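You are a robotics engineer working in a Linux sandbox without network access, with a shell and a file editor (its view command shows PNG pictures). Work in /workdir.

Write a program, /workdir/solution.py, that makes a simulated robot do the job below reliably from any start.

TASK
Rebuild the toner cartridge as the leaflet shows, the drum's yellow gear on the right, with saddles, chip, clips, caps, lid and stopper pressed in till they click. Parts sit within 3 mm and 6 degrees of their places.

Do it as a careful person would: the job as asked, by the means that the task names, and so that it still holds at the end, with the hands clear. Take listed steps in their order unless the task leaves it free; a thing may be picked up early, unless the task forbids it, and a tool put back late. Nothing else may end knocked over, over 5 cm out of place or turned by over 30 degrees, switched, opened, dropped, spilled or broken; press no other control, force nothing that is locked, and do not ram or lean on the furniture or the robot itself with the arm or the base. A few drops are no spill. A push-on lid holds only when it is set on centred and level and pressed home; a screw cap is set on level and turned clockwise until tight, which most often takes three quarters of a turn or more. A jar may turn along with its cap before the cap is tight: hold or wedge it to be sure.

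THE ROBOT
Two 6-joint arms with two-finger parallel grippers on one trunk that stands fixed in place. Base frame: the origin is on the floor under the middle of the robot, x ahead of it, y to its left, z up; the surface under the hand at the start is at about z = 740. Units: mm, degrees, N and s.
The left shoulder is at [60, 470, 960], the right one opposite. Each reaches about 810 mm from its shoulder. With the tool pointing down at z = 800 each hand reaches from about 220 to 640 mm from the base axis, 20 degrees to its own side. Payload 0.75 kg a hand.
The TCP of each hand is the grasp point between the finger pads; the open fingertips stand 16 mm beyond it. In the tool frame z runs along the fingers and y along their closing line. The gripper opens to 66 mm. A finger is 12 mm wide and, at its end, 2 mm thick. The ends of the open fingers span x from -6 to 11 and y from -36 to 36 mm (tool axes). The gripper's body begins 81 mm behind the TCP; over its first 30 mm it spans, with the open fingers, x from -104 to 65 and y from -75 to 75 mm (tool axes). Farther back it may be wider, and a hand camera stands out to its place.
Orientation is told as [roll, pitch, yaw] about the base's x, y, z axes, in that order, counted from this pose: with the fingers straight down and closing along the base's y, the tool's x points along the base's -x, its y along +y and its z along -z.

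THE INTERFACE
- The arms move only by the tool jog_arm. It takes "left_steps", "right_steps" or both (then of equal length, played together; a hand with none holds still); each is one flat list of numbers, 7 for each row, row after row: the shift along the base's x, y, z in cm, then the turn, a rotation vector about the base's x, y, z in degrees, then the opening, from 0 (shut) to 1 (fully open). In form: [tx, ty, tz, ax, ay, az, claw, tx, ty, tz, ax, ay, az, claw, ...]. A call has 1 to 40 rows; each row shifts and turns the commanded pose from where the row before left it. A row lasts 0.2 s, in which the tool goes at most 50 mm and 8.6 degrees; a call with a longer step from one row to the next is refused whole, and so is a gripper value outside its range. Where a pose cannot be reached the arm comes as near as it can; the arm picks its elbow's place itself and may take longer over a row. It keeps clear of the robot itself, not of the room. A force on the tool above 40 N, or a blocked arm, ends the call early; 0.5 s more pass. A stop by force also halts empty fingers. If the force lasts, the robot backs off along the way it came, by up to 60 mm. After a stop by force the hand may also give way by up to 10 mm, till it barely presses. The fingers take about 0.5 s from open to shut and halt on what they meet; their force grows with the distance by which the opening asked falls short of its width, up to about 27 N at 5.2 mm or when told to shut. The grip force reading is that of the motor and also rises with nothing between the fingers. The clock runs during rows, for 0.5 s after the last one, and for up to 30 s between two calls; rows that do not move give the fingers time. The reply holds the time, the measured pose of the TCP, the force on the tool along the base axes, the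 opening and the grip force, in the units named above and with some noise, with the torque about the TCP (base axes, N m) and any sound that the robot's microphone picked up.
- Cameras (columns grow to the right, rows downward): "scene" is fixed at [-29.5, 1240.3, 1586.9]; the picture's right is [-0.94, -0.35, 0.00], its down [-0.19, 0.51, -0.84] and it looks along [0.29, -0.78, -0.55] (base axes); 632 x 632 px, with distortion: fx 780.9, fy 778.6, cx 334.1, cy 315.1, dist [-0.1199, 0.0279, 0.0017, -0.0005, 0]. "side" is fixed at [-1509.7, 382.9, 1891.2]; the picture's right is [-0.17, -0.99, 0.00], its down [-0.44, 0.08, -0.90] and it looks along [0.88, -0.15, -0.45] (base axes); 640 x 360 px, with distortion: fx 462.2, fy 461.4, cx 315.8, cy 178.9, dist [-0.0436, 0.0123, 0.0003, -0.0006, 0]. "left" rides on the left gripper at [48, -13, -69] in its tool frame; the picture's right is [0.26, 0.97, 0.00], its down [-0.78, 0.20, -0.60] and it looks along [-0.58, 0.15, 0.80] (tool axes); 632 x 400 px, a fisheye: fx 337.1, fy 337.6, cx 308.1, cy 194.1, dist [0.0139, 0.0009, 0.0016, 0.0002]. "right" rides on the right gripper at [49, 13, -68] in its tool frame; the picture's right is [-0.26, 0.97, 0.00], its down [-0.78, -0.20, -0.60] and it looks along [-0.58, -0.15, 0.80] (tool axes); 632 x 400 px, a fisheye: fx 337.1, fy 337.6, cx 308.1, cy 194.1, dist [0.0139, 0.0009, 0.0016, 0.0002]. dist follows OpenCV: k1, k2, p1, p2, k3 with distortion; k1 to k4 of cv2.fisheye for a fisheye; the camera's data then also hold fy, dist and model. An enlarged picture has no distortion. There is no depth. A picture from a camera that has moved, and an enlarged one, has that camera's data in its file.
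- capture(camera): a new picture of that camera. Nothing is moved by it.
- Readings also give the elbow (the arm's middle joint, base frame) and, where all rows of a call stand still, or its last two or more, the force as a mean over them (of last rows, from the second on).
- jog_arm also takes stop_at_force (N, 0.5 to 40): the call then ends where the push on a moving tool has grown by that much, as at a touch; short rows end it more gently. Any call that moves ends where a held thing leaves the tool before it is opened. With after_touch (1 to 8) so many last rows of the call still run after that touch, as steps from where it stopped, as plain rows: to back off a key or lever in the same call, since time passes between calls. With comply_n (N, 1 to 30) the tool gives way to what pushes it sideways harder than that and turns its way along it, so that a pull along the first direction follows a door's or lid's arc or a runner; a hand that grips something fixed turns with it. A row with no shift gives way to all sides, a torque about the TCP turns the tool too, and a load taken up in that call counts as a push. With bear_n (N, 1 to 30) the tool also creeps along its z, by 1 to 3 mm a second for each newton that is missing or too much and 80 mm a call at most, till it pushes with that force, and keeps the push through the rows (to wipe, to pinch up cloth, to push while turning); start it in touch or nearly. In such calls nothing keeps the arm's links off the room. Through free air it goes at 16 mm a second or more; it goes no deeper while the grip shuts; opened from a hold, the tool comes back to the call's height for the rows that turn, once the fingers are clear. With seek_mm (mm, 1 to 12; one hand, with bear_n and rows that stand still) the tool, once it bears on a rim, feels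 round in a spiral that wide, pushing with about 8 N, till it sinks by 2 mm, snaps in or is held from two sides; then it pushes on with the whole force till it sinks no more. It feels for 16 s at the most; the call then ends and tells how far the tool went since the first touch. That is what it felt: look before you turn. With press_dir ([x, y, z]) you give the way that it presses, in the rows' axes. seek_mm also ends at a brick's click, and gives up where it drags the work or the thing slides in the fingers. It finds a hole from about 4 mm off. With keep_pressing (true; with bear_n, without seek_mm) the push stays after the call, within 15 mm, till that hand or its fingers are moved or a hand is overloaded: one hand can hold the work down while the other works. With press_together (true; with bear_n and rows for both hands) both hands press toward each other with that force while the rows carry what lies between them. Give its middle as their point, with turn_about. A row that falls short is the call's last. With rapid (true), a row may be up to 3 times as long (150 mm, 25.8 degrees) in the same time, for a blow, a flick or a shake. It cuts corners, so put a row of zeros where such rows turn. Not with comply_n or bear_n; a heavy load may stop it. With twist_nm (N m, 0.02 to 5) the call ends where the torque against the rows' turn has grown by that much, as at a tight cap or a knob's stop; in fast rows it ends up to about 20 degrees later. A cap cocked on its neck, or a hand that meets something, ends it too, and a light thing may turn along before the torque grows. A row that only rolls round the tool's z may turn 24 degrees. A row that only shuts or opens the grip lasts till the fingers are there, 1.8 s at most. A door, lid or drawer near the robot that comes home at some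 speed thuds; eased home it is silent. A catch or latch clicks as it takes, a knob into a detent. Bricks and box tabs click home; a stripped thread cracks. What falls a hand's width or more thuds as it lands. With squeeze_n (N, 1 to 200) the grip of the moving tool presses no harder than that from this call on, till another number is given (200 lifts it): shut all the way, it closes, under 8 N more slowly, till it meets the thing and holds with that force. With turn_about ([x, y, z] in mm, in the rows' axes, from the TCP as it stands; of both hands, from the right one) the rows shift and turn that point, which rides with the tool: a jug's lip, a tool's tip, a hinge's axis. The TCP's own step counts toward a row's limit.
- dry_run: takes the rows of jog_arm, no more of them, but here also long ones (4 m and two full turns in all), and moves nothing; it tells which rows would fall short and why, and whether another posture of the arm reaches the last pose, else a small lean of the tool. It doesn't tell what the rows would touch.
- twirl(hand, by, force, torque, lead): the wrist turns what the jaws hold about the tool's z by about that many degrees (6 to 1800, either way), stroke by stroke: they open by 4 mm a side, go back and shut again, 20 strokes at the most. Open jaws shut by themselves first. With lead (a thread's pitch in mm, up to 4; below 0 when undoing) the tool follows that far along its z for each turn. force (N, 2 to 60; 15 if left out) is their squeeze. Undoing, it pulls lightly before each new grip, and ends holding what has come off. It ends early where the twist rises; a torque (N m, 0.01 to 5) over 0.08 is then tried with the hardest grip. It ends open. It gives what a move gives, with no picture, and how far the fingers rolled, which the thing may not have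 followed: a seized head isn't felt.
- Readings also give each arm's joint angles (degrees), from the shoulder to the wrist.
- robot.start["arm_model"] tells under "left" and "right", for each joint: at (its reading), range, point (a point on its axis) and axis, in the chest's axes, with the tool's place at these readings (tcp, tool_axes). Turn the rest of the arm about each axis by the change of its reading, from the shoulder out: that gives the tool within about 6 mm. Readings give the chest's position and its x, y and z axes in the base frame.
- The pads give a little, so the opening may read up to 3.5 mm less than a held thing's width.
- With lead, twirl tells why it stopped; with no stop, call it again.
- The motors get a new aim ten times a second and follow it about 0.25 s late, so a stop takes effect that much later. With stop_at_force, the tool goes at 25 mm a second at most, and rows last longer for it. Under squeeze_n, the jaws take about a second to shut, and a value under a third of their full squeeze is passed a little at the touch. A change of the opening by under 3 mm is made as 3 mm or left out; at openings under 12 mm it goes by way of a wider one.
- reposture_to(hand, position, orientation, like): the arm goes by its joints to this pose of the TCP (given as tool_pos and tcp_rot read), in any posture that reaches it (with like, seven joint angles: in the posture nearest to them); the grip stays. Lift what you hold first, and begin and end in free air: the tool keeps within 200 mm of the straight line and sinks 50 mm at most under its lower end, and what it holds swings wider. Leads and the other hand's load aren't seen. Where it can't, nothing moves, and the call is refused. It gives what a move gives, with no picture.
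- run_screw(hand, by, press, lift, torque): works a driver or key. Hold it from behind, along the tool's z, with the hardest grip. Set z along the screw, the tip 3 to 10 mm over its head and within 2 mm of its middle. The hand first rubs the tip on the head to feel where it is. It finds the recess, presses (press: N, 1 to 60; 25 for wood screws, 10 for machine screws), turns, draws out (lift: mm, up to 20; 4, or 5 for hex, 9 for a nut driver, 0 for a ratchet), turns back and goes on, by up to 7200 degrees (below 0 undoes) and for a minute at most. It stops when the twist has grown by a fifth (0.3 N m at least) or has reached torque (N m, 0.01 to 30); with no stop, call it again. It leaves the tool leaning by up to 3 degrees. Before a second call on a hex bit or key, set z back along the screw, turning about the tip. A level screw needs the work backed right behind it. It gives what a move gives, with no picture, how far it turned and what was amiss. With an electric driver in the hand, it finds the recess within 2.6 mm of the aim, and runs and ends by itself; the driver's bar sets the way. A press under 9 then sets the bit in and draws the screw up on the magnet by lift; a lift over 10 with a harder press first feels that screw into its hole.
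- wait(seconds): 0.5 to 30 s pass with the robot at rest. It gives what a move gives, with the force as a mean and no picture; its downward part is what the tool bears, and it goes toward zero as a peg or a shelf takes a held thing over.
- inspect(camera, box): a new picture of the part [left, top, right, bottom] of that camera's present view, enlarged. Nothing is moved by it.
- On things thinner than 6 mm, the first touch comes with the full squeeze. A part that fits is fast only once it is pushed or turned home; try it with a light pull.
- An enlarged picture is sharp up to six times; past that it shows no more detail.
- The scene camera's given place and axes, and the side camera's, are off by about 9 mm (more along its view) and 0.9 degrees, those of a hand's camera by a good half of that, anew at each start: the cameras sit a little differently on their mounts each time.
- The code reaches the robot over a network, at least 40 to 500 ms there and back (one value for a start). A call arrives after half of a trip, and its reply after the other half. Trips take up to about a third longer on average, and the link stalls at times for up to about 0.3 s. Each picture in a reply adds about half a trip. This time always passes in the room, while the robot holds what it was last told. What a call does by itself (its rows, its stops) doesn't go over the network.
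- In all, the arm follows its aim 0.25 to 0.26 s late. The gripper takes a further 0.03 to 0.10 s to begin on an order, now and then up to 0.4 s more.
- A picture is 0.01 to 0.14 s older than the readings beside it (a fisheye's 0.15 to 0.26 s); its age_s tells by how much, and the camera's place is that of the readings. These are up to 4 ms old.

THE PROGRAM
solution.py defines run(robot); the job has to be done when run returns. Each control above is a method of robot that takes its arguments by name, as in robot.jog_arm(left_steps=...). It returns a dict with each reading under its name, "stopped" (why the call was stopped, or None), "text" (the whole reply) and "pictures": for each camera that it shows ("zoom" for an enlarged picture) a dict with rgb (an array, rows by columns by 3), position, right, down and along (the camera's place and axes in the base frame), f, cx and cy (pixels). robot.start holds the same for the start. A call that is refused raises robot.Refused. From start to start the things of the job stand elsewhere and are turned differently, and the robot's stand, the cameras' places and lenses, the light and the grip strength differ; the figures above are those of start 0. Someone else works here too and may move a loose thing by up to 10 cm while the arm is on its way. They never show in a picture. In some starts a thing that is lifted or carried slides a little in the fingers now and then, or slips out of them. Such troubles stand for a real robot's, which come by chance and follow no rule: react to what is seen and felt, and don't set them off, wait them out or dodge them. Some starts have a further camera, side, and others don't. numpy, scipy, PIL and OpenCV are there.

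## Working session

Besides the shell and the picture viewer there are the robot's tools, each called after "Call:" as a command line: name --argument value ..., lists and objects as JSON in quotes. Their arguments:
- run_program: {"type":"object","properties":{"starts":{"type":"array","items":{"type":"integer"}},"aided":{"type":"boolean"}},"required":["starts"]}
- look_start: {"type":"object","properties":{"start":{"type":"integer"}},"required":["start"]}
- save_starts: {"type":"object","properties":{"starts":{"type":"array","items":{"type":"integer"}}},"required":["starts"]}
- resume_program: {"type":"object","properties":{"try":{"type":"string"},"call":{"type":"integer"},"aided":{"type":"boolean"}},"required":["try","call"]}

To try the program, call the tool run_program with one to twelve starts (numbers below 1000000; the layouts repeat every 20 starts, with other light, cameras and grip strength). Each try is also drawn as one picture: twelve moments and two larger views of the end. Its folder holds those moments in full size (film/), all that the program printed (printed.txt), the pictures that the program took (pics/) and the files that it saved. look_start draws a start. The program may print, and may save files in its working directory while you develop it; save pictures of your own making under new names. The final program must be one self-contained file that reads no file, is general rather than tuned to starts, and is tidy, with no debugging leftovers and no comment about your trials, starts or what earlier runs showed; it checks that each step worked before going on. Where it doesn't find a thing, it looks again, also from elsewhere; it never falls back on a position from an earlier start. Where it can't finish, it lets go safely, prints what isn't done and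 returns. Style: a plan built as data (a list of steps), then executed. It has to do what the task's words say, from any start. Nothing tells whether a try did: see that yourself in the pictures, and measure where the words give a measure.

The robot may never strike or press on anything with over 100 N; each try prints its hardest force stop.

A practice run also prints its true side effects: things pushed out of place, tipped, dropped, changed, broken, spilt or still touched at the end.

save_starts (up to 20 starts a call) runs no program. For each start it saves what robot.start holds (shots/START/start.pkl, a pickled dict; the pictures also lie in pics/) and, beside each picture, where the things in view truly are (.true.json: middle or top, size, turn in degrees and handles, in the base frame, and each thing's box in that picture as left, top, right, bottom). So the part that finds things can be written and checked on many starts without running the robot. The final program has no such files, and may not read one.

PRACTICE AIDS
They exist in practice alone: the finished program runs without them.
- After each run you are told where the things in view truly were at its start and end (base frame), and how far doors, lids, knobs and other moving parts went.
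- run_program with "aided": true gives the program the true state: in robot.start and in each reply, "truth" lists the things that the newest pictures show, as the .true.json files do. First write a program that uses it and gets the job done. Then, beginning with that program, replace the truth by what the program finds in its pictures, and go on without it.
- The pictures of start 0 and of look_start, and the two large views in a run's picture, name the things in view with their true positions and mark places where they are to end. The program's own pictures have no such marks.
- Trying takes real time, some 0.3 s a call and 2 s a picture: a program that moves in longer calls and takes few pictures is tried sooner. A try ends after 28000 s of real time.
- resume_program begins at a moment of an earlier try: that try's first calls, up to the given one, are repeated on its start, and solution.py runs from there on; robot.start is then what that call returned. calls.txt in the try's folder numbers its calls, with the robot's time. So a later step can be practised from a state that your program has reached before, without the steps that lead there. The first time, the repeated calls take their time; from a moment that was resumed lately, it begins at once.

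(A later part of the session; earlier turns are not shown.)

```bash
cd /workdir; cat dev/src/60_rig* dev/src/70_senses*
```

```text
# ---------------------------------------------------------------- moving about and looking

FURNITURE = _, PLATFORM, _ = [Body(Solid([piece], 200), np.eye(4)) for piece in (
    box(150, 1000, -1000, 1000, 600, TABLE), box(-400, 168, -700, 700, 600, 840), box(765, 1000, -1000, 1000, 600, 1000))]
UNKNOWN = Body(Solid([prism(1, -400, 400, [(560, TABLE), (800, TABLE), (800, 990), (620, 990)]),
                      box(100, 800, -700, 700, TABLE, TABLE + 42)], 200), np.eye(4))
FOOTPRINT = Solid([box(-132, 132, -61, 58.5, 0, 47), box(-86, -54, -77, -61, 0, 47)], 20)
DOWN = turn(Y * 180)
SHOULDER = np.eye(6)[1]


def grid_over(middle, half_x, half_y):
    return middle + np.array([(x * half_x, y * half_y, 0) for x in (-1, 0, 1) for y in (-1, 0, 1)])


def bounds(solid, pose, margin=0.0):
    return apply(pose, list(product(*zip(solid.low - margin, solid.high + margin))))


class Rig:
    """Both arms among the things on the table."""

    def __init__(self, robot, parts):
        self.robot, self.sounds = robot, []
        self.arms = [Arm(robot, hand, self.sounds) for hand in ('left', 'right')]
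        self.arms[0].twin, self.arms[1].twin = self.arms[::-1]
        self.shell, self.parts = Part('shell'), parts
        self.rack, self.background = Part('rack'), [UNKNOWN]
        self.edge = self.place = None
        self.random = np.random.default_rng(0)

    def latched(self, part=None):
        """Whether the fitted parts that click, and this one, have all been heard to, and none to come out since."""
        due = sum(other.push > 0 and (other.fitted or other is part) for other in self.parts)
        return self.sounds.count('snap') - self.sounds.count('pop') >= due

    def things(self, but=()):
        """The bodies of all that has been found, held things too. What is fitted counts as part of the shell."""
        for arm in self.arms:
            if arm.held:
                arm.held.pose = arm.tool @ inv(arm.grasp)
        return [p.body for p in [self.shell, self.rack, *self.parts] if p.pose is not None and not p.fitted and p not in but]

    def obstacles(self, but=()):
        return FURNITURE + self.background + self.things(but)

    def clear(self, arm, path, margin, obstacles):
        """Whether the arm, with what it holds, keeps that far from the obstacles and its twin along a path of joint angles."""
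        other = arm.twin
        around = obstacles + [b._replace(margin=b.margin + 25) for b in other.bodies(other.angles, other.gap)]
        for q in path[::4] + path:
            links, load = arm.bodies(q, max(arm.gap, arm.opening)), arm.load(q)
            if touches(load, links[3:]) or touches(links + load, around, margin):
                return False
        return True

    def route(self, arm, goal):
        """A path of joint angles through free air to a tool pose, or None. It may rise from the shoulder at first and fall at
        last, past what is already close at that end. If it can, it stays high above the table."""
        start, end, around = arm.angles, arm.solve(goal), self.obstacles([arm.held])
        first, last = ([body for body in around if not touches(arm.bodies(q, arm.gap) + arm.load(q), [body], 7)] for q in (start, end))
        floors = min(arm.lowest(start) - 5, arm.lowest(end) - 5, TABLE + 80), TABLE
        for floor, (rise, fall) in product(floors, ((0, 0), (6, 6), (0, 12), (12, 0), (12, 12), (22, 22), (35, 0), (35, 35))):
            up, over = start - SHOULDER * rise, end - SHOULDER * fall
            legs = [(a, b, near) for a, b, near in ((start, up, first), (up, over, around), (over, end, last)) if (a != b).any()]
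            if min(up[1], over[1]) > LOWEST[1] - 5 and all(
                    min(map(arm.lowest, path)) > floor and self.clear(arm, [q for q in path if np.abs(q - start).max() > 2.5], 7, near)
                    for a, b, near in legs for path in [arm.sweep(a, b, 18)]):
                LOG('      fits route', floor, rise, fall)
                return [q for a, b, _ in legs for q in arm.sweep(a, b, 20 if arm.held else 32)] or [end]

    def travel(self, arm, goal):
        path = self.route(arm, goal)
        if path is None and not self.parked(arm.twin):
            self.park(arm.twin)
            path = self.route(arm, goal)
        if path is None:
            raise Trouble('there is no free way for the %s arm' % arm.hand)
        arm.follow(path)

    def parking(self, arm):
        return shift(300, -450 * arm.side, 960) @ DOWN

    def parked(self, arm):
        return np.linalg.norm(step_between(arm.tool, self.parking(arm))) < 40

    def park(self, arm):
        if not self.parked(arm):
            up = arm.angles - SHOULDER * 15
            arm.follow(self.route(arm, self.parking(arm)) or arm.sweep(arm.angles, up) + arm.sweep(up, arm.solve(self.parking(arm))))

    def screens(self, arm, tool, but):
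        """What may stand in the view of an arm's camera."""
        other = arm.twin
        others = [b._replace(margin=b.margin + 3) for b in other.bodies(other.angles, other.gap)]
        return fingers(tool, arm.gap, 1.5) + others + [b._replace(margin=0.7) for b in self.things(but)]

    def shoot(self, arm, points=None, but=()):
        """A picture from an arm's camera, enlarged to take in the points if there are any; but: what is looked at."""
        camera = arm.tool @ arm.mount
        if points is None:
            reply = self.robot.capture(camera=arm.hand)
        else:
            size = np.array(arm.lens['rgb'].shape[1::-1])
            uv = np.clip(pixels(arm.lens, apply(inv(camera), points)), 0, size)
            least = max(105, 60 * arm.lens['f'] / np.linalg.norm(np.mean(points, 0) - camera[:3, 3]))
            half = np.minimum(max(np.ptp(uv, axis=0).max(), least), size) / 2
            middle = np.clip((uv.min(0) + uv.max(0)) / 2, half, size - half)
            frame = [int(v) for v in (*(middle - half), *(middle + half))]
            reply = self.robot.inspect(camera=arm.hand, box=frame)
        self.sounds += clicks_in(reply)
        return Shot(reply['pictures'][arm.hand if points is None else 'zoom'], camera, self.screens(arm, arm.tool, but))

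    def close_ups(self, arm, part):
        """Shots that show a part large: each end in view of a long one, all of a small one in that hand."""
        if not part.kind.long:
            return [self.shoot(arm, bounds(part.solid, part.pose, 8))] if arm.held else []
        ends = apply(part.pose, part.ends)
        return [self.shoot(arm, grid_over(end, 25, 25)) for end in ends if self.share_seen(arm, arm.tool, end[None], [part, self.shell])]

    def viewpoints(self, arm, target, distances, leans):
        """Tool poses within reach whose camera has the target in front of it, with their strain."""
        ray = apply(arm.mount @ turn(X * 11), Z) - arm.mount[:3, 3]
        spins = about(Z, 20) @ turn(X * 180) @ upright(ray) @ shift(-arm.mount[:3, 3])
        poses = np.concatenate([shift(target) @ turn(Z * side) @ turn(Y * lean) @ shift(Z * distance) @ spins
                                for distance in distances for lean in leans for side in range(0, 360, 30 if lean else 360)])
        strain = arm.strain(poses)
        return poses[strain < np.inf], strain[strain < np.inf]

    def share_seen(self, arm, tool, points, but):
        view = View(arm.lens, tool @ arm.mount, self.screens(arm, tool, but))
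        return view.sees(points).mean()

    def face(self, arms, points, distances, leans, but=(), dislike=None, enough=0.95):
        """Bring one of the arms to where its camera sees the points; returns that arm, or None."""
        target, options = points.mean(0), []
        for arm in arms:
            poses, cost = self.viewpoints(arm, target, distances, leans)
            cost += np.abs(arm.solve(poses) - arm.angles) @ [1, 1, 1, 1, 1, 0.5] / 400
            cost += dislike(arm, poses) if dislike else 0
            options += [(c, arm, pose) for c, pose in zip(cost, poses)]
        options.sort(key=lambda option: option[0])
        for need in (enough, 0.75 * enough, 0.4 * enough):
            for _, arm, pose in options[:1000]:
                if self.share_seen(arm, pose, points, but) >= need and self.clear(arm, [arm.solve(pose)], 25, self.obstacles()):
                    self.travel(arm, pose)
                    return arm
# ---------------------------------------------------------------- calibrating and finding

# The shell's pose in the frame of an arm's camera, at these joint readings.
Sight = namedtuple('Sight', 'arm reading local')
WORKTOP = np.array([(180, -580), (740, 580)])


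def flat(pose):
    """The pose set level on the table."""
    return shift(*pose[:2, 3], TABLE) @ turn(Z * heading(pose[:, 0]))


def spun(pose, pivot, angle):
    return moved_about(pose, pivot, np.r_[0, 0, 0, 0, 0, angle])


def matches(kind, guesses, shot, reach, most, *known):
    """Fits of a thing that lies on something, from the best guesses and any known poses, scored by edges and colours."""
    slack = (5, 5, 1.5, 0.3, 0.3, 3 if kind.long else 8)
    fits = [fit(kind.solid, pose, [shot], slack, 4 if kind.long else 2)
            for pose in [*known, *slide(kind.solid, guesses, shot, reach)[:most]]]
    LOG('      matches', np.array([(found, shot.colour_match(kind.solid, pose)) for pose, found in fits]).ravel())
    return [(found + 0.4 * shot.colour_match(kind.solid, pose), pose) for pose, found in fits]


class Senses(Rig):
    """The rig, able to learn its own errors and to find the things."""

    def measure_mount(self, arm):
        """Find where the camera truly sits on the hand, from the look of the fingers."""
        edges = FingerEdges(arm.gap)
        for attempt in range(4):
            tool = arm.tool
            shot = self.shoot(arm, apply(tool, edges.rows[::8, :3]))
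            shot.screens = []
            ray = unit(apply(tool, edges.middle) - shot.eye)
            guesses = slide(edges, [shift(ray * d) @ tool for d in range(-15, 16, 3)], shot, 16, ray)
            seen, found = max((fit(edges, pose, [shot], (9, 9, 9, 0.4, 0.4, 0.4), 2.5) for pose in guesses[:3]),
                              key=lambda result: result[1])
            LOG('mount', arm.hand, found, (inv(seen) @ shot.camera)[:3, 3] - arm.mount[:3, 3])
            if found > 0.75:
                arm.mount = arm.seen_mount = inv(seen) @ shot.camera
                return
            self.travel(arm, shift(60, 70 * arm.side, 0) @ tool)
        raise Trouble('the %s camera does not show the fingers' % arm.hand)

    def scan(self, low, high, times):
        """Wide pictures that show each spot of this stretch of the table so many times, as far as they can."""
        def spots(pitch):
            return np.array([(low[0] + (high[0] - low[0]) * u, low[1] + (high[1] - low[1]) * v, TABLE)
                             for u in spaced(high[0] - low[0], pitch) for v in spaced(high[1] - low[1], pitch)])

        cells, options, shots = spots(30), [], []
        for arm, spot in product(self.arms, spots(130)):
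            poses, strain = self.viewpoints(arm, spot, (330,), (0, 20))
            for pose in self.random.permutation(poses[strain < 1])[:14]:
                view = View(arm.lens, pose @ arm.mount, fingers(pose, FULL_GAP, 4))
                options.append((arm, pose, view.sees(cells) & (unit(view.eye - cells)[:, 2] > 0.68)))
        wanted, chosen = np.full(len(cells), times), []
        while options and len(chosen) < 14:
            arm, pose, seen = options.pop(np.argmax([(wanted[seen] ** 2).sum() for _, _, seen in options]))
            if (wanted[seen] ** 2).sum() < max(2, len(cells) / 60):
                break
            if not touches(arm.bodies(arm.solve(pose), FULL_GAP), self.obstacles(), 20):
                wanted = np.maximum(wanted - seen, 0)
                chosen.append((arm, pose))
        for arm in self.arms:
            for pose in sorted((pose for a, pose in chosen if a is arm), key=lambda pose: arm.solve(pose)[5]):
                self.travel(arm, pose)
                shots.append(self.shoot(arm, but=[self.shell, self.rack, *self.parts]))
            self.park(arm)
        return shots

    def shell_in(self, shot, guesses, doubt):
        """The shell's pose as one shot has it when the camera's own is doubt mm off, and how well it fits."""
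        solid = self.shell.solid
        ray = unit(apply(guesses[0], solid.middle) - shot.eye)
        spread = (-1, -0.5, 0, 0.5, 1) if doubt > 6 else (0,)
        guesses = [shift(ray * far * doubt / 2) @ moved_about(pose, apply(pose, solid.middle), np.r_[0, 0, 0, ray * roll * doubt / 7])
                   for pose in guesses for far in spread for roll in spread]
        fits = [fit(solid, pose, [shot], (20, 20, 20, 5, 5, 5), 5) for pose in slide(solid, guesses, shot, doubt + 5, ray)[:4]]
        pose, _ = max(fits, key=lambda result: result[1], default=(guesses[0], 0))
        return fit(solid, pose, [shot], (20, 20, 20, 5, 5, 5), 2.5)

    def shell_anywhere(self, arm):
        """Find the shell wherever it stands in the view of an arm's camera."""
        shell = self.shell
        _, pose = sightings(shell.solid, shell.kind.rests[0], [self.shoot(arm, but=[shell])], 1)[0]
        shot = self.shoot(arm, bounds(shell.solid, pose, 25))
        flipped = spun(pose, apply(pose, shell.solid.middle), 180)
        return max((self.shell_in(shot, [guess], 35) for guess in (pose, flipped)), key=lambda result: result[1])

    def calibrate(self):
        """Find the joints' offsets and the shell, from pictures of the shell in many postures."""
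        shell, (left, right), sights = self.shell, self.arms, []
        for arm in self.arms:
            self.park(arm)
        for arm in self.arms:
            self.measure_mount(arm)
        shell.pose = None
        shell.pose = sightings(shell.solid, shell.kind.rests[0], self.scan((330, -300), (680, 300), 1), 1)[0][1]
        for arm, wanted in ((left, 7), (right, 7), (left, 8)):
            failed = []
            while (good := sum(sight.arm is arm for sight in sights)) < wanted:
                def sameness(arm, poses):
                    postures = failed + [sight.reading for sight in sights if sight.arm is arm]
                    gaps = [np.linalg.norm((arm.solve(poses) - q) / (25, 30, 40, 45, 40, 90), axis=1) for q in postures]
                    return sum(4 * np.exp(-gap ** 2 / 3) for gap in gaps)

                self.face([arm], apply(shell.pose, grid_over(Z * 25, 110, 45)), (240, 300), (0, 20, 35, 48) if good else (0, 20, 30),
                          [shell], sameness, 0.75)
                shot = self.shoot(arm, bounds(shell.solid, shell.pose, 10 if good > 2 else 30))
                pose, found = self.shell_in(shot, [shell.pose], (45, 30, 20, 10)[min(good, 3)]) if sights else (None, 0)
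                if found < 0.5:
                    pose, found = self.shell_anywhere(arm)
                LOG('calib', arm.hand, found, arm.angles, step_between(shell.pose, pose))
                if found < 0.5:
                    failed.append(arm.reading)
                    if len(failed) > 4:
                        raise Trouble('the %s camera cannot make out the shell' % arm.hand)
                    continue
                sights.append(Sight(arm, arm.reading, inv(shot.camera) @ pose))
                if self.solve_offsets(sights, pose) > 6:
                    raise Trouble('the shell has been moved')
            self.park(arm)

    def solve_offsets(self, sights, latest):
        """Set the joint offsets, the cameras' slight turns and the shell's pose that explain the sights best.
        Returns the worst misfit in mm."""
        def unpack(x):
            errors = {arm: (e[:6], moved_about(arm.seen_mount, FingerEdges.middle, np.r_[0, 0, 0, e[6:]]))
                      for arm, e in zip(self.arms, x[3:].reshape(2, 9))}
            return shift(x[0], x[1], TABLE) @ turn(Z * x[2]), errors

        def misfits(pose, errors):
            return np.array([step_between(pose, arm.forward(reading + errors[arm][0]) @ errors[arm][1] @ local)
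                             for arm, reading, local in sights])

        def residuals(x):
            seen = misfits(*unpack(x)) / (0.7, 0.7, 0.7, 0.25, 0.25, 0.2)
            soften = (1 + (seen ** 2).sum(1, keepdims=True) / 12) ** -0.35
            return np.r_[(seen * soften).ravel(), x[3:] / np.tile((0.6, 0.8, 0.8, 2, 2, 3, 0.2, 0.2, 0.2), 2)]

        start = np.r_[latest[:2, 3], heading(latest[:, 0]), np.ravel([np.r_[arm.offset, 0, 0, 0] for arm in self.arms])]
        self.shell.pose, errors = unpack(least_squares(residuals, start).x)
        for arm in self.arms:
            arm.aim = arm.aim + errors[arm][0] - arm.offset
            arm.offset, arm.mount = errors[arm]
        LOG('  solved', [a.offset for a in self.arms], np.linalg.norm(misfits(self.shell.pose, errors)[:, :3], axis=1).max(), np.sqrt((misfits(self.shell.pose, errors) ** 2).mean(0)))
        return np.linalg.norm(misfits(self.shell.pose, errors)[:, :3], axis=1).max()

    def survey(self):
        """Find the table's edge, the rack, the parts, and whatever else stands at the back."""
        shots = self.scan(*WORKTOP, 2)
        DUMP('survey', shots)
        self.edge = table_edge(shots) + 6
        self.background = [UNKNOWN._replace(pose=shift(self.shell.middle[0] - 480, 0, 0))]
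        _, self.rack.pose = sightings(self.rack.solid, self.rack.kind.rests[0], shots, 1)[0]
        self.rack.pose, found = fit(self.rack.solid, self.rack.pose, shots, (8, 8, 0.1, 0.05, 0.05, 4), 10)
        LOG('edge', self.edge, 'rack', self.rack.middle, found)
        for part in self.parts[::-1]:
            if part.kind.long:
                self.search(part, shots)
        self.outline_background(sum(chart(shots, TABLE, ['table', 'shade']).values()) < 0.4)
        for part in self.parts:
            if not part.kind.long:
                self.search(part, shots)

    def outline_background(self, covered):
        """What covers the back of the table and is no thing of the job is kept clear of, as a wall."""
        cells = table_cells(TABLE + 2)
        for solid, pose, _ in self.things():
            local = apply(inv(pose), cells)
            covered &= ((local < solid.low - 28) | (local > solid.high + 28)).any(1).reshape(CELLS)
        crowded = covered.reshape(CELLS[0] // 8, 8, -1, 8).mean((1, 3)) > 0.45
        corners = [(x, y) for x, y in CORNER + 8 * CELL * np.argwhere(crowded) if x > 520 and abs(y) < 480]
        fronts = {y: min(x for x, beside in corners if abs(beside - y) < 30) for _, y in corners}
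        pieces = [prism(1, y, y + 20, [(x - 10, TABLE), (900, TABLE), (900, 990), (x + 40, 990)]) for y, x in fronts.items()]
        self.background = [Body(Solid(pieces, 200), np.eye(4))] if pieces else []
        LOG('background', {int(y): int(x) for y, x in sorted(fronts.items())[::3]})

    def search(self, part, shots):
        """Look closely at the likeliest places in these shots till the part is found there."""
        kind, part.pose = part.kind, None
        cells = table_cells(TABLE + 2)
        allowed = (cells[:, 0] > self.edge) & (cells[:, 0] < 760) & (np.abs(cells[:, 1]) < 580)
        for solid, pose, _ in [] if kind.long else self.background:
            allowed[allowed] = solid.depth(apply(inv(pose), cells[allowed])) > 20
        known = self.things([self.rack])
        candidates = [s for rest in kind.rests[:2] for s in sightings(kind.solid, rest, shots, 4, known, allowed.reshape(CELLS))]
        tried = []
        for score, pose in sorted(candidates, key=lambda candidate: -candidate[0]):
            if kind.long:
                pose = self.laid(kind, pose, shots)
            middle = apply(pose, kind.solid.middle)
            if score > 0.08 and len(tried) < 6 and all(np.linalg.norm(middle - t) > 12 for t in tried):
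                tried.append(middle)
                part.pose = pose
                LOG('candidate', kind.name, score, middle)
                if self.examine(part):
                    return True
                part.pose = None
        return False

    def examine(self, part):
        """Look closely at where the part should lie, and from other sides while it is in doubt how; whether it is there."""
        long, sides = part.kind.long, []

        def side(arm, poses):
            return unit((poses @ arm.mount)[..., :2, 3] - part.middle[:2])

        def sameness(arm, poses):
            return sum(3 * (side(arm, poses) @ other) ** 2 for other in sides)

        for _ in range(2):
            arm = self.face(self.arms, bounds(part.solid, part.pose, 2 if long else 12), (260, 320) if long else (170, 210),
                            (0, 15, 30) if long else (20, 32), [part], sameness, 0.85 if long else 0.99)
            lead = arm and self.recognise(part, self.shoot(arm, bounds(part.solid, part.pose, 20), [part]))
            if lead is None:
                break
            sides.append(side(arm, arm.tool))
            if lead > 0.06:
                break
        part.sure = bool(sides)
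        return part.sure

    def recognise(self, part, shot):
        """Fit the part to a shot in the way of lying that fits best. Returns its lead over any other, or None."""
        kind, solid = part.kind, part.solid
        if kind.long:
            ways = [(0, [spun(part.pose, part.middle, half + angle) for angle in (0, -3, 3)]) for half in (0, 180)]
        else:
            spot = shift(*part.middle[:2], apply(part.pose, solid.corners)[:, 2].min() - TABLE)
            ways = [(0.1 * (k < 2), spot @ kind.turnings(rest, 140 / solid.radius)) for k, rest in enumerate(kind.rests)]
        results = [(score + likely, score, shift(Z * apply(guesses[0] - pose, solid.middle)[2]) @ pose)
                   for likely, guesses in ways for score, pose in matches(kind, guesses, shot, 14, 1 if kind.long else 4)]
        rank, score, pose = max(results, key=lambda result: result[0], default=(0, 0, part.pose))
        lead = rank - max((other for other, _, rival in results if not kind.alike(pose, rival)), default=0)
        LOG('  recognise', kind.name, score, lead, apply(pose, solid.middle), pose[2, :3], round(heading(pose[:, 0])))
        DUMP('recognise', (kind.name, shot, part.pose, pose))
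        if score > (0.62 if kind.long else 0.72):
            part.pose = pose
            return lead

    def last_look(self, part, arm):
        """Fit the part, lying as it did, to a shot from the hand that is about to take it."""
        shot = self.shoot(arm, bounds(part.solid, part.pose, 14))
        step = 2 if part.kind.long else 7
        guesses = [spun(part.pose, part.middle, angle) for angle in (0, -step, step)]
        score, pose = max(matches(part.kind, guesses, shot, 9, 3, part.pose),
                          key=lambda result: result[0] - 0.015 * distance(part.solid, result[1], part.pose))
        LOG('  last look', part.name, score, step_between(part.pose, pose))
        DUMP('recognise', (part.name, shot, part.pose, pose))
        if score < 0.6:
            raise Trouble('the %s is not where it was' % part.name)
        part.pose = pose

    def laid(self, kind, pose, shots):
        """Fit a long part to wide shots. A roller lies on the rack or on the table, or leans from one to the other."""
        if kind.rolls:
            pose, _ = fit(kind.solid, pose, shots, (8, 8, 6, 3, 3, 3), 8)
            over = (np.abs(apply(inv(self.rack.pose) @ pose, np.outer(np.linspace(-110, 110, 11), X))[:, :2]) < (87, 106)).all(1)
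            if over.any() and over.sum() < 6:
                return pose
            pose = shift(*pose[:2, 3], 0) @ turn(Z * heading(pose[:, 0])) @ kind.rests[int(over.any())]
        return fit(kind.solid, pose, shots, (8, 8, 0.1, 0.05, 0.05, 3), 8)[0]

    def locate(self, part):
        """Find a part again: where it was, round about there, then all over the table."""
        near = [] if part.pose is None else [np.clip(part.middle[:2] + np.outer((-1, 1), np.full(2, 110 + part.solid.radius)), *WORKTOP)]
        if not (near and self.examine(part)) and not any(self.search(part, self.scan(*stretch, 2)) for stretch in [*near, WORKTOP]):
            raise Trouble('the %s is nowhere to be seen' % part.name)

    def find_shell(self):
        """Take a close look at the shell where it should stand or, failing that, where wide pictures suggest.
        Returns the arm that looked."""
        shell = self.shell
        for attempt in range(3):
            if attempt:
                shell.pose = sightings(shell.solid, shell.kind.rests[0], self.scan((250, -330), (680, 330), 1), 1)[0][1]
            shell.pose = flat(shell.pose)
            arm = self.face(self.arms, apply(shell.pose, grid_over(Z * 25, 120, 55)), (260, 320), (0, 15, 30) if attempt else (0, 15), [shell])
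            if arm:
                pose, found = (self.shell_anywhere(arm) if attempt else
                               self.shell_in(self.shoot(arm, bounds(shell.solid, shell.pose, 20)), [shell.pose], 10))
                LOG('find shell', found, step_between(shell.pose, pose))
                if found > 0.5:
                    shell.pose, shell.sure = flat(pose), True
                    return arm
        raise Trouble('the shell is nowhere to be seen')

    def catch_up(self):
        """Find whatever may not be where it was last seen."""
        if not self.shell.sure:
            self.find_shell()
        for part in self.parts:
            if not part.sure and not part.fitted:
                self.locate(part)
```

```bash
cd /workdir; cat dev/src/75_planner*; cat dev/src/90_plan*
```

```text
# ---------------------------------------------------------------- choosing how to take a thing and where to leave it

PLAY, BACK, LIFT = 7.0, 45.0, 50.0
TRANSFER_COST = 1.5

Grasps = namedtuple('Grasps', 'poses tips widths costs')
# An arm takes a thing at one pose and leaves it at another; grasp is the tool's pose in the thing's frame.
Transfer = namedtuple('Transfer', 'arm grasp width start end final')


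@cache
def grasps_of(kind):
    """All the ways to hold a kind of thing: poses and fingertip corners by symmetry and grasp."""
    poses, widths, costs = [], [], []
    angles = 7.5 * (np.arange(-6, 7) if kind.long else np.arange(48))
    for (middle, closing, width), angle, (depth, shallow) in product(kind.grips, angles, ((0, 0.5), (2, 0.25), (4.5, 0.05), (8, 0))):
        tip = shift(middle) @ turn(Z * 90 * closing[0]) @ turn(Y * (180 + angle)) @ shift(Z * depth)
        for pose in tip @ TWICE @ shift(-3, 0, -16):
            if (depth > 2 or not kind.long) and not touches(fingers(pose @ shift(Z * 1.2), width + 1), [Body(kind.solid, np.eye(4))]):
                poses.append(pose)
                widths.append(width)
                costs.append(shallow + (middle[0] / 70) ** 2 + 0.2 * (width != kind.grips[0][2]))
    corners = np.array([[(x, k * (width + PLAY) / 2, 16, 1) for x in (-1.8, 7.8) for k in (-1, 1)] for width in widths])
    poses = kind.same[:, None] @ np.array(poses)
    return Grasps(poses, poses[..., :3, :] @ corners.transpose(0, 2, 1), widths, np.array(costs))


def cramped(arm, tool, gap):
    """Whether the robot would hold the hand back from that pose, to keep it off its own platform."""
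    return touches(arm.bodies(arm.solve(tool), gap), [PLATFORM], 20)


class Stand:
    """A pose at which a thing may be taken or left, and what each hold (an arm and a grasp) costs there."""

    def __init__(self, arms, kind, pose, around, tight=False, detour=0.0):
        self.arms, self.pose, self.around, self.tight = arms, pose, around, tight
        self.grasps, self.checked = grasps_of(kind), set()
        up = pose[2, :3]
        lean = np.degrees(np.arccos(np.clip(-self.grasps.poses[..., :3, 2] @ up, -1, 1)))
        usable = (lean < 56) & ((up @ self.grasps.tips).min(-1) + pose[2, 3] > TABLE + 1.2)
        tools = pose @ self.grasps.poses[usable]
        glance = np.degrees(np.arccos(np.clip(tools[:, 2, :3] @ (0.47, 0, -0.88), -1, 1)))
        awkward = (1.0 if tight else 0.6) * ((lean[usable] / 45) ** 2 + np.maximum(glance / 35 - 1.2, 0) ** 2)
        self.costs = np.full((len(arms), *usable.shape), np.inf, 'f4')
        for arm, costs in zip(arms, self.costs):
            strains = arm.strain(np.array([tools, shift(Z * LIFT) @ tools, tools @ shift(-Z * BACK)]))
            costs[usable] = awkward + (1, 0.2, 0.2) @ strains
        self.costs += self.grasps.costs + detour / 2000
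        self.best = self.costs.min(1).ravel()

    def shun(self, transfers):
        """Make holds dear that are like those of these transfers."""
        for transfer in transfers:
            apart = np.linalg.norm((self.grasps.poses - transfer.grasp) / (1, 1, 1, 30), axis=(-2, -1)).min(0)
            self.costs[self.arms.index(transfer.arm)] += np.exp(-(apart / 0.6) ** 2)
        self.best = self.costs.min(1).ravel()

    def choice(self, hold):
        """The indices of the arm, the best symmetry and the grasp."""
        k, g = divmod(hold, len(self.grasps.widths))
        return k, self.costs[k, :, g].argmin(), g

    def confirm(self, hold):
        """Whether the hand has room for that hold. If it has none, or little to spare, the choice is struck out or made dear."""
        choice = k, s, g = self.choice(hold)
        if choice in self.checked:
            return True
        self.checked.add(choice)
        arm, tool, width = self.arms[k], self.pose @ self.grasps.poses[s, g], self.grasps.widths[g]
        play, near = (2, 0.3) if self.tight else (PLAY, 1)
        ways = [(shift(-Z * 1.5 * self.tight) @ tool, near), (tool @ shift(-Z * 12), near), (shift(Z * 12) @ tool, near),
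                (tool @ shift(-Z * BACK), 8), (shift(Z * LIFT) @ tool, 8)]
        if any(touches(arm.bodies(arm.solve(pose), width + play), self.around, margin) for pose, margin in ways):
            extra = np.inf
        elif self.tight:
            extra = 4 * cramped(arm, shift(-Z * 25) @ tool, width) + 0.8 * touches(fingers(tool @ shift(Z * 3), width + 4), self.around)
            extra += 0.3 * sum(touches(fingers(shift(Z * margin) @ tool, width + 6), self.around, margin) for margin in (2, 4))
        else:
            extra = 1.2 * cramped(arm, tool, width + 12)
        self.costs[choice] += extra
        self.best[hold] = self.costs[k, :, g].min()
        return not extra


def cheapest_chain(start, spots, end, direct):
    """The cost and the (stand, hold) pairs of the best way from start to end, over two spots at most."""
    table = np.array([spot.best for spot in spots])
    while True:
        onward, links = [end.best], []
        for _ in range(2 if spots else 0):
            take = table + onward[-1]
            leave = table + (take.min(1) + TRANSFER_COST)[:, None]
            onward.append(leave.min(0))
            links.append((leave, take))
        totals = start.best + np.array(onward)
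        totals[0] += 0 if direct else np.inf
        stops, hold = np.unravel_index(totals.argmin(), totals.shape)
        if totals.min() == np.inf:
            return np.inf, []
        chain, visited = [(start, hold)], []
        for leave, take in links[:stops][::-1]:
            k = leave[:, hold].argmin()
            chain += [(spots[k], hold), (spots[k], take[k].argmin())]
            hold = take[k].argmin()
            visited.append(k)
        chain.append((end, hold))
        if all(stand.confirm(hold) for stand, hold in chain[::-1]):
            return totals.min(), chain
        for k in visited:
            table[k] = spots[k].best


class Planner(Senses):
    """The rig, able to work out how a thing gets to its place."""

    def workplace(self):
        """Where the shell should stand for both arms to reach all of it; as it is, if that is nearly as good."""
        def cost(place):
            track = self.track(place)
            ends = [self.rack, *(part for part in self.parts if part.kind.long and not part.fitted)]
            return (((place[0, 3] - max(405, self.edge + 125)) / 25) ** 2 + (place[1, 3] / 50) ** 2
                    + sum(20 if part is self.rack else 4 for part in ends if touches([part.body], track, 8)))

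        pose = self.shell.pose
        facing = 90 * np.sign(heading(pose[:, 0]))
        best = min((shift(x, y, TABLE) @ turn(Z * facing) for x in range(400, 451, 10) if x > self.edge + 100
                    for y in range(-110, 111, 10)), key=cost)
        return pose if cost(pose) + ((heading(pose[:, 0]) - facing) / 10) ** 2 < cost(best) + 2 else best

    def track(self, place):
        """The room that the shell sweeps on its way to a place."""
        step = step_between(self.shell.pose, place)
        return [Body(FOOTPRINT, nudge(self.shell.pose, step * share)) for share in np.linspace(0, 1, 4)]

    def spots(self, part):
        """Poses on the free table at which a part may be put down."""
        kind, around = part.kind, self.things([part]) + self.background + self.track(self.place)
        cells = np.array([(x, y, TABLE + 3) for x in np.arange(self.edge + 28, 600, 15) for y in range(-480, 481, 15)
                          if np.hypot(x - 60, abs(y) - 470) < 680])
        room = np.min([solid.depth(apply(inv(pose), cells)) for solid, pose, _ in around], 0)
        chosen = []
        for k in np.argsort(-np.minimum(room, 40) + np.abs(cells[:, 1]) / 20):
            if room[k] > 28 and len(chosen) < 30 and all(np.linalg.norm(cells[k] - other) > 50 for other in chosen):
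                chosen.append(cells[k])
        rests = kind.rests[:1 if kind.long else 2]
        poses = [shift(*cell[:2], 0) @ pose for cell in chosen for rest in rests for pose in kind.turnings(rest, 22.5)]
        return [pose for pose in poses if bounds(part.solid, pose)[:, 0].min() > self.edge + 10
                and not touches([Body(part.solid, pose)], around, 15)]

    def next_transfer(self, part, direct=True):
        """The first transfer on the best way from where a part lies to its seat."""
        kind, shell = part.kind, self.place
        around = self.obstacles([part])
        start = Stand(self.arms, kind, part.pose, around, tight=touches([part.body], [Body(FOOTPRINT, self.shell.pose)]))
        end = Stand(self.arms, kind, shift(Z * part.drop) @ shell @ part.seat, around if direct else FURNITURE + [Body(self.shell.solid, shell)], tight=True)
        for stand in (start, end):
            stand.shun(part.failed)
        cost, chain = cheapest_chain(start, [], end, direct)
        if cost > TRANSFER_COST + 1:
            spots = [Stand(self.arms, kind, pose, around, detour=sum(np.linalg.norm((pose - s.pose)[:2, 3]) for s in (start, end)))
                     for pose in self.spots(part)]
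            cost, chain = cheapest_chain(start, spots, end, direct)
        if not chain:
            raise Trouble('no grasp takes the %s from where it lies to its place' % kind.name)
        LOG('plan', kind.name, cost, ' '.join('%s(%d,%d,up%d)%d°w%d=%.1f' % ('LR'[s.choice(h)[0]], *s.pose[:2, 3], np.abs(s.pose[2, :3]).argmax(), round(np.degrees(np.arccos(min(1, -(s.pose @ s.grasps.poses[s.choice(h)[1:]])[2, 2])))), s.grasps.widths[s.choice(h)[2]], s.best[h]) for s, h in chain))
        return self.transfer_of(kind, chain)

    def transfer_of(self, kind, chain):
        (start, hold), (end, _) = chain[:2]
        (k, s, g), (_, t, _) = start.choice(hold), end.choice(hold)
        grasp = start.grasps.poses[s, g]
        pose = end.pose @ kind.same[t] @ inv(kind.same[s])
        return Transfer(self.arms[k], grasp, start.grasps.widths[g], start.pose, pose, len(chain) == 2)
# ---------------------------------------------------------------- the job

Step = namedtuple('Step', 'name action tries')


def leaflet():
    """The parts in the leaflet's order, each with its seat in the shell."""
    return [
        Part('chip', (-69.85, -69.05, 4), entry=8, push=24),
        Part('white saddle', (-108, -27.95, 4), entry=5, push=28),
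        Part('blue saddle', (108, -27.95, 4), entry=5, push=28),
        Part('charge roller', (0, -27.95, 16.5), entry=8.5),
        Part('developer roller', (0, 4.15, 27), entry=20),
        Part('drum', (0, -16.9, 32), entry=20, drop=5),
        Part('auger', (0, 39.2, 16), entry=19, drop=11),
        Part('lid', (0, 38.7, 27), entry=5, push=36),
        Part('wiper', (0, -48.5, 29.8), entry=11.2),
        Part('stopper', (85, 38.7, 30), entry=6, push=32),
        Part('cap', (-127.5, -8.35, 40.2), entry=7, push=24, button=(0, 8, 12)),
        Part('cap', (127.5, -8.35, 40.2), entry=7, push=24, button=(0, 8, 12)),
        Part('clip', (-112, -48.5, 31.8), entry=9.2, push=28),
        Part('clip', (112, -48.5, 31.8), entry=9.2, push=28),
        Part('cover', (0, -8.35, 45.8), entry=7.6),
    ]


def plan_for(hands):
    return [Step('calibrate the arms on the shell', hands.calibrate, 3),
            Step('look the table over', hands.survey, 3),
            *[Step('fit the ' + part.name, partial(hands.install, part), 8) for part in hands.parts],
            Step('draw the hands back', hands.withdraw, 3)]


def succeeds(step, hands):
    """Try a step till it works, recovering after each trouble."""
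    for attempt in range(step.tries):
        try:
            if attempt:
                hands.recover()
            step.action()
            return True
        except (Trouble, hands.robot.Refused, np.linalg.LinAlgError) as trouble:
            print('%s: %s' % (step.name, trouble))
    return False


def execute(plan, hands):
    for k, step in enumerate(plan):
        if not succeeds(step, hands):
            succeeds(Step('let go', hands.recover, 3), hands)
            succeeds(plan[-1], hands)
            print('Not done: %s.' % ', '.join(rest.name for rest in plan[k:]))
            return
    print('The cartridge is rebuilt.')


def run(robot):
    hands = Hands(robot, leaflet())
    execute(plan_for(hands), hands)
```

```bash
cd /workdir; cat dev/src/80_hands*
```

```text
# ---------------------------------------------------------------- taking, leaving and fitting

TIP = np.array([[3, 0, 14.0]])
STANDING = (4, 4, 0.7, 0.2, 0.2, 1)
# Where beside its seat, as the pictures have it, a part is tried in turn.
TRIES = [(0, 0), (0, 0), (1, 0), (-1, 0), (0, 1), (0, -1)]


class Hands(Planner):
    """The rig, able to move things."""
    under_way = None

    def grip(self, arm, opening):
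        arm.opening = opening
        arm.play(STILL * 3)

    def room(self, part, tool, width):
        """How wide the fingers may open round a part there."""
        around = self.obstacles([part])
        plays = (play for play, margin in ((12, 3), (9, 2.5), (7, 2), (5, 1))
                 if not touches(fingers(shift(Z * margin) @ tool, width + play), around, margin))
        return min(FULL_GAP, width + next(plays, 3.5))

    def has_room(self, arm, tool):
        """Whether the hand, as it holds a part, can be there."""
        return arm.strain(tool) < np.inf and not touches(arm.bodies(arm.solve(tool), arm.gap + 1), self.obstacles([arm.held]))

    def move(self, arm, goal, pace=8.0):
        arm.follow(arm.line(arm.tool, goal, pace))

    def close_in(self, arm, goal, way):
        """Go on along the way to the goal; returns how far short of it the fingertips stay."""
        def short():
            return (apply(goal, TIP) - apply(arm.tool, TIP))[0] @ way

        arm.advance(way * short())
        for _ in range(2):
            if 1 < short() < 6:
                arm.advance(way * min(short(), 3))
        LOG('    close in', short(), (apply(arm.tool, TIP) - apply(goal, TIP))[0])
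        return short()

    def take(self, part, transfer):
        """Close the hand on a part, after a last look at it from just above."""
        arm, grasp, planned = transfer.arm, transfer.grasp, part.pose
        self.park(arm.twin)
        arm.opening, part.sure = self.room(part, planned @ grasp, transfer.width), False
        self.travel(arm, planned @ grasp @ shift(-Z * BACK))
        self.last_look(part, arm)
        goal = part.pose @ grasp
        LOG('  take', part.name, arm.hand, arm.opening, step_between(planned @ grasp, goal))
        arm.approach(goal @ shift(-Z * 20), goal[:3, 2], TIP, 0.9)
        if self.close_in(arm, goal, goal[:3, 2]) > 3:
            arm.relax()
            raise Trouble('the fingers met something beside the %s' % part.name)
        self.close_on(arm, part, transfer.width)
        LOG('    gripped', arm.gap, transfer.width, step_between(goal, arm.tool))
        arm.held, arm.grasp = part, grasp @ shift((inv(goal) @ arm.tool)[:3, 3] * (1, 0, 1))

    def close_on(self, arm, part, width):
        self.grip(arm, 0)
        if not max(width - 3.5, 0.5) < arm.gap < width + 2:
            self.release(arm, part, max(arm.gap, width))
            raise Trouble('the fingers missed the %s' % part.name)

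    def release(self, arm, part, width):
        self.things()
        arm.held = None
        self.grip(arm, self.room(part, arm.tool, width))
        self.move(arm, arm.tool @ shift(-Z * 15), 4)
        self.move(arm, arm.tool @ shift(Z * (15 - BACK)))

    def in_hand(self, arm, shots):
        """A model of the held part as the shots have it between the fingers, where it may have slid or turned."""
        part, tool = arm.held, arm.tool
        model = Model(part.solid, tool @ inv(arm.grasp), (2.5, 0.7, 1.5, 1.5, 4, 1.5), tool[:3, :3])
        lengthwise = [model.pose @ shift(X * x) for x in (-8, -4, 4, 8) if part.kind.long]
        pose, found = best_fit(model, lengthwise, shots, 3)
        if found < 0.65:
            step = 5 if part.kind.long else 14
            slid = [tool @ moved_about(inv(arm.grasp), TIP[0], np.array([x, 0, z, 0, tilt, 0]))
                    for x, z, tilt in product((-4, 0, 4), (-3, 3), (-step, 0, step))]
            pose, found = best_fit(model, [pose, *slid], shots, 3)
        pinched = touches(fingers(tool, arm.gap), [Body(part.solid, pose)], 3)
        LOG('    in hand', part.name, found, step_between(inv(tool) @ model.pose @ shift(part.solid.middle), inv(tool) @ pose @ shift(part.solid.middle)), arm.gap, pinched)
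        DUMP('hand', [(part.name, shot, model.pose, pose) for shot in shots])
        return model._replace(pose=pose) if found > 0.35 and pinched else model

    def check_grasp(self, arm):
        self.things()
        part = arm.held
        shots = [self.shoot(arm, bounds(part.solid, part.pose, 8))] + (self.close_ups(arm, part) if part.kind.long else [])
        arm.grasp = inv(self.in_hand(arm, shots).pose) @ arm.tool

    def put_down(self, part, transfer):
        """Leave the held part on the table: as planned, or as it hangs if it is too far askew in the fingers."""
        arm, planned = transfer.arm, transfer.end @ transfer.grasp
        self.travel(arm, shift(Z * LIFT) @ planned)
        self.check_grasp(arm)
        goal = transfer.end @ arm.grasp
        part.sure = self.has_room(arm, goal)
        if not part.sure:
            lowest, due = (apply(pose, part.solid.corners)[:, 2].min() for pose in (planned @ inv(arm.grasp), transfer.end))
            goal = shift(Z * max(due - lowest, 1)) @ planned
        arm.approach(shift(Z * 9) @ goal, -Z, TIP, 3)
        self.close_in(arm, shift(-Z) @ goal, -Z)
        self.release(arm, part, transfer.width)
        part.pose = shift(*(part.middle - apply(transfer.end, part.solid.middle))[:2], 0) @ transfer.end

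    def shell_near(self, shot):
        """The shell's pose in a shot that shows some of it, from about where it should be."""
        shell = Model(self.shell.solid, self.shell.pose, STANDING)
        turned = [spun(shell.pose, self.shell.middle, angle) for angle in (-1.5, 0, 1.5)]
        pose, found = best_fit(shell, slide(shell.solid, turned, shot, 10)[:2], [shot], 2.5)
        if found < 0.68:
            pose, _ = best_fit(shell._replace(pose=pose), shell.pose @ about(Z, 60) @ shift(X * 3) @ inv(about(Z, 60)), [shot], 2.5)
        return pose

    def watch(self, part, eyes, model_of):
        """Look at a part at the shell from these arms, and fit the shell and a model of the part to their shots.
        Sets the shell's pose as the first camera has it; returns the part's pose and the share of its edges found."""
        self.things()
        around = bounds(part.solid, part.pose, 14 if part.kind.long else 36)
        groups = [[self.shoot(eye, around), *self.close_ups(eye, part)] for eye in eyes]
        seen = [self.shell_near(group[0]) for group in groups]
        LOG('    shell', *[step_between(self.shell.pose, pose) for pose in seen])
        DUMP('shell', [('shell', group[0], self.shell.pose, pose) for group, pose in zip(groups, seen)])
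        for group, pose in zip(groups, seen):
            for shot in group:
                shot.camera = seen[0] @ inv(pose) @ shot.camera
        shots = sum(groups, [])
        model = model_of(shots if part.kind.long else [group[-1] for group in groups])
        (pose, found), result = fit_all([Model(self.shell.solid, seen[0], STANDING), model], shots, 2, loose=True)
        LOG('    joint', found, result[1], step_between(self.shell.pose, pose))
        if found < 0.4:
            raise Trouble('the shell is not where it was')
        self.shell.pose = pose
        return result

    def watch_held(self, arm, eyes):
        pose, found = self.watch(arm.held, eyes, partial(self.in_hand, arm))
        if found < 0.35:
            raise Trouble('the %s cannot be made out in the hand' % arm.held.name)
        arm.grasp = inv(pose) @ arm.tool

    def observer(self, arm, part):
        """Bring the other arm's camera to watch the part; a list of that arm, if it can."""
        self.things()
        own = unit(part.middle - (arm.tool @ arm.mount)[:3, 3])

        def alike(other, poses):
            return 2 * (unit(part.middle - (poses @ other.mount)[:, :3, 3]) @ own) ** 2

        ends = part.solid.skin[np.abs(part.solid.skin[:, 0]) > 85] if part.kind.long else part.solid.skin
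        top = apply(part.pose, thinned(ends, 24))
        other = self.face([arm.twin], top, (260, 320) if part.kind.long else (170, 230, 290), (15, 30, 45, 58), [part], alike, 0.8)
        LOG('    observer', other is not None)
        return [other] if other else []

    def insert(self, part, transfer):
        """Bring the held part to its seat, press it home if it is one that clicks, and let go."""
        arm, seat = transfer.arm, shift(-Z * part.drop) @ inv(self.place) @ transfer.end
        sunk = (1.5, 1.5, min(part.entry - 2.5, 4)) if part.push else (np.inf, np.inf, (part.entry + part.drop) / 2)
        self.shell.sure = False

        def above(height, aside=(0, 0)):
            return self.shell.pose @ shift(*aside, height) @ seat @ arm.grasp

        def miss():
            return apply(inv(self.shell.pose) @ arm.tool @ inv(arm.grasp), part.ends) - apply(seat, part.ends)

        def look(eyes):
            self.watch_held(arm, eyes)
            if not self.has_room(arm, above(1 if part.push else part.drop + 4)):
                raise Trouble('the %s sits askew in the fingers' % part.name)

        self.travel(arm, above(LIFT + part.drop))
        look([arm])
        self.move(arm, above(part.entry + 11), 6)
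        eyes = [arm] + self.observer(arm, part)
        for aside in TRIES:
            look(eyes)
            arm.approach(above(part.entry + 3.5, aside), -Z, apply(inv(arm.grasp), part.ends), 0.8 if part.kind.long else 0.6)
            lead = arm.aim - arm.angles
            arm.advance(-Z * (miss()[:, 2].mean() - (part.entry - 3 if part.push else part.drop - 0.5)))
            LOG('  down', aside, miss().ravel())
            if part.push:
                self.press(arm, part, lead, lambda: miss()[:, 2].max() > part.entry + 1)
                LOG('  pressed', self.latched(part), miss().ravel())
            elif miss()[:, 2].mean() > part.drop + 1:
                arm.advance(-Z * min(miss()[:, 2].mean() - part.drop, 4))
            arm.relax()
            if part.push and self.latched(part):
                self.shell.pose = self.shell.pose @ shift(*miss().mean(0)[:2], 0)
                break
            self.watch_held(arm, eyes)
            LOG('  rests', miss().ravel())
            if (np.abs(miss()) < sunk).all():
                break
            self.move(arm, shift(Z * (part.entry + 11 - miss()[:, 2].min())) @ arm.tool, 4)
        else:
            raise Trouble('the %s does not go into its place' % part.name)
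        self.release(arm, part, transfer.width)
        if not part.push and not self.seated(part, eyes) and not self.seated(part, self.onlookers(part)):
            raise Trouble('the %s has not sunk into its seat' % part.name)
        self.mark(part, True)

    def onlookers(self, part):
        """Bring both cameras to where they see a part in the shell from above; a list of the arms that got there."""
        self.withdraw()
        arm = self.find_shell()
        return [arm] + self.observer(arm, part)

    def seated(self, part, eyes):
        """Whether a part that was only laid in has sunk into its seat at both ends."""
        seat, middle = part.seat, apply(part.seat, part.solid.middle)

        def lying(shots):
            model = Model(part.solid, self.shell.pose @ seat, (2, 2, 2, 3, 3, 3))
            raised = [self.shell.pose @ moved_about(seat, middle, np.r_[0, 0, (a + b) / 2, 0, np.degrees((a - b) / 250), 0])
                      for a, b in product((0, part.entry / 2, part.entry), repeat=2) if a or b]
            return model._replace(pose=best_fit(model, raised, shots, 3)[0])

        part.pose = self.shell.pose @ seat
        part.pose, found = self.watch(part, eyes, lying)
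        miss = apply(inv(self.shell.pose) @ part.pose, part.ends) - apply(seat, part.ends)
        LOG('  seated', found, miss.ravel())
        part.sure = found > 0.5
        return part.sure and np.abs(miss[:, :2]).max() < 3 and miss[:, 2].max() < 3

    def mark(self, part, fitted):
        """A part that is fitted counts as a piece of the shell."""
        part.fitted = fitted
        self.shell.solid = Solid(SHAPES['shell'] + [p._replace(a=apply(other.seat, p.a), b=apply(other.seat, p.b))
                                                    for other in self.parts if other.fitted for p in other.solid.pieces], 1.5)

    def press(self, arm, part, lead, blocked=lambda: False):
        """Push a part straight down, ever harder till it clicks, unless it is blocked above its guide."""
        contact = arm.tool
        for force in range(4, part.push + 1, 4):
            felt = np.linalg.norm(arm.reply[arm.hand + '_contact_force'])
            if self.latched(part) or felt > 34 or force > 12 and blocked():
                break
            self.things()
            level = shift(Z * (arm.tool - contact)[2, 3]) @ contact
            arm.command([arm.solve(level) + lead + arm.yielding(part.middle, -Z * force)] * 3)
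            LOG('    press', force, (apply(arm.tool, TIP) - apply(contact, TIP))[0], np.array(arm.reply[arm.hand + '_contact_force']), arm.gap)

    def push_home(self, part):
        """Press on a part that stands in its place with the shut fingertips of the hand that reaches it best."""
        def tool(hold, height):
            return self.shell.pose @ part.seat @ part.button @ shift(Z * height) @ hold @ shift(-3, 0, -16)

        holds = [(arm, lean, yaw @ turn(np.r_[lean, 0]) @ DOWN) for arm in self.arms for yaw in about(Z, 90)
                 for lean in np.array([(0, 0), (10, 0), (-10, 0), (0, 10), (0, -10), (20, 0), (-20, 0)])]
        for arm, _, hold in sorted(holds, key=lambda h: h[0].strain(tool(h[2], 0)) + np.abs(h[1]).sum() / 20):
            if (arm.strain(tool(hold, 0)) < np.inf and not cramped(arm, tool(hold, -25), 0)
                    and not touches(arm.bodies(arm.solve(tool(hold, 7)), 0), self.obstacles(), 1)):
                self.park(arm.twin)
                arm.opening, part.pose = 0, self.shell.pose @ part.seat
                self.travel(arm, tool(hold, LIFT))
                self.shell.pose = self.shell_near(self.shoot(arm, bounds(part.solid, part.pose, 36)))
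                arm.approach(tool(hold, 10), -Z, TIP, 0.8)
                lead = arm.aim - arm.angles
                arm.advance(-Z * 9)
                self.press(arm, part, lead)
                LOG('  pushed home', part.name, self.latched(), (inv(tool(hold, 0)) @ arm.tool)[:3, 3])
                self.move(arm, tool(hold, LIFT), 6)
                return

    def secure(self, part):
        """Press this part and then its neighbours till all have clicked."""
        clicking = [other for other in self.parts if other.fitted and other.push]
        nearest = sorted(clicking, key=lambda other: np.linalg.norm(other.seat - part.seat))[:3]
        for other in nearest:
            self.push_home(other)
            if self.latched():
                return
        self.mark(nearest[0], False)
        raise Trouble('the %s does not click home' % nearest[0].name)

    def carry(self, part, direct=True):
        """Make the next transfer of a part on its way to its seat."""
        transfer = self.next_transfer(part, direct)
        self.under_way = part, transfer
        self.take(part, transfer)
        self.move(transfer.arm, shift(Z * LIFT) @ transfer.arm.tool, 6)
        self.check_grasp(transfer.arm)
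        (self.insert if transfer.final else self.put_down)(part, transfer)
        self.under_way = None

    def position_shell(self):
        """Slide the shell to where both arms reach it, after clearing its way."""
        shell, self.place = self.shell, self.workplace()
        LOG('workplace', shell.pose[:3, 3], self.place[:3, 3])
        if self.place is shell.pose:
            return
        for part in self.parts:
            if not part.fitted and touches([part.body], self.track(self.place), 10):
                self.carry(part, direct=False)
        around = self.obstacles([shell])
        start, end = (Stand(self.arms, shell.kind, pose, around + [Body(shell.solid, pose)]) for pose in (shell.pose, self.place))
        start.shun(shell.failed)
        _, chain = cheapest_chain(start, [], end, True)
        if chain:
            transfer = self.transfer_of(shell.kind, chain)
            self.under_way = shell, transfer
            self.take(shell, transfer)
            self.move(transfer.arm, self.place @ transfer.grasp, 6)
            self.release(transfer.arm, shell, transfer.width)
            self.under_way = None
            self.find_shell()
        self.place = shell.pose

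    def install(self, part):
        """Bring a part into its seat, by way of the table if it has to be taken anew, and see that all stays there."""
        for _ in range(8):
            self.catch_up()
            missing = [other for other in self.parts[:self.parts.index(part) + 1] if not other.fitted]
            if not self.latched():
                self.secure(part)
            elif missing:
                self.position_shell()
                self.carry(missing[0])
            else:
                return
        raise Trouble('the %s does not come to lie as it should' % part.name)

    def recover(self):
        """After trouble: put back what is still held, and draw the hands up from the table."""
        part, transfer = self.under_way or (None, None)
        if part and part.push and self.latched(part):
            self.mark(part, True)
        for arm in self.arms:
            self.grip(arm, arm.opening)
            if arm.held and (arm.gap < 0.5 or part is self.shell or part.fitted):
                self.release(arm, part, transfer.width)
                part.pose = part.pose if part.fitted else shift(*part.middle[:2], 0) @ spun(part.kind.rests[0], Z, heading(part.pose[:, 0]))
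            if apply(arm.tool, TIP)[0, 2] < TABLE + 110:
                self.move(arm, shift(Z * LIFT) @ arm.tool if arm.held else arm.tool @ shift(-Z * BACK), 6)
        if part:
            if transfer.arm.held:
                self.put_down(part, transfer._replace(end=transfer.start))
            part.failed.append(transfer)
        self.under_way, self.shell.sure = None, False

    def withdraw(self):
        for arm in self.arms:
            self.park(arm)
```

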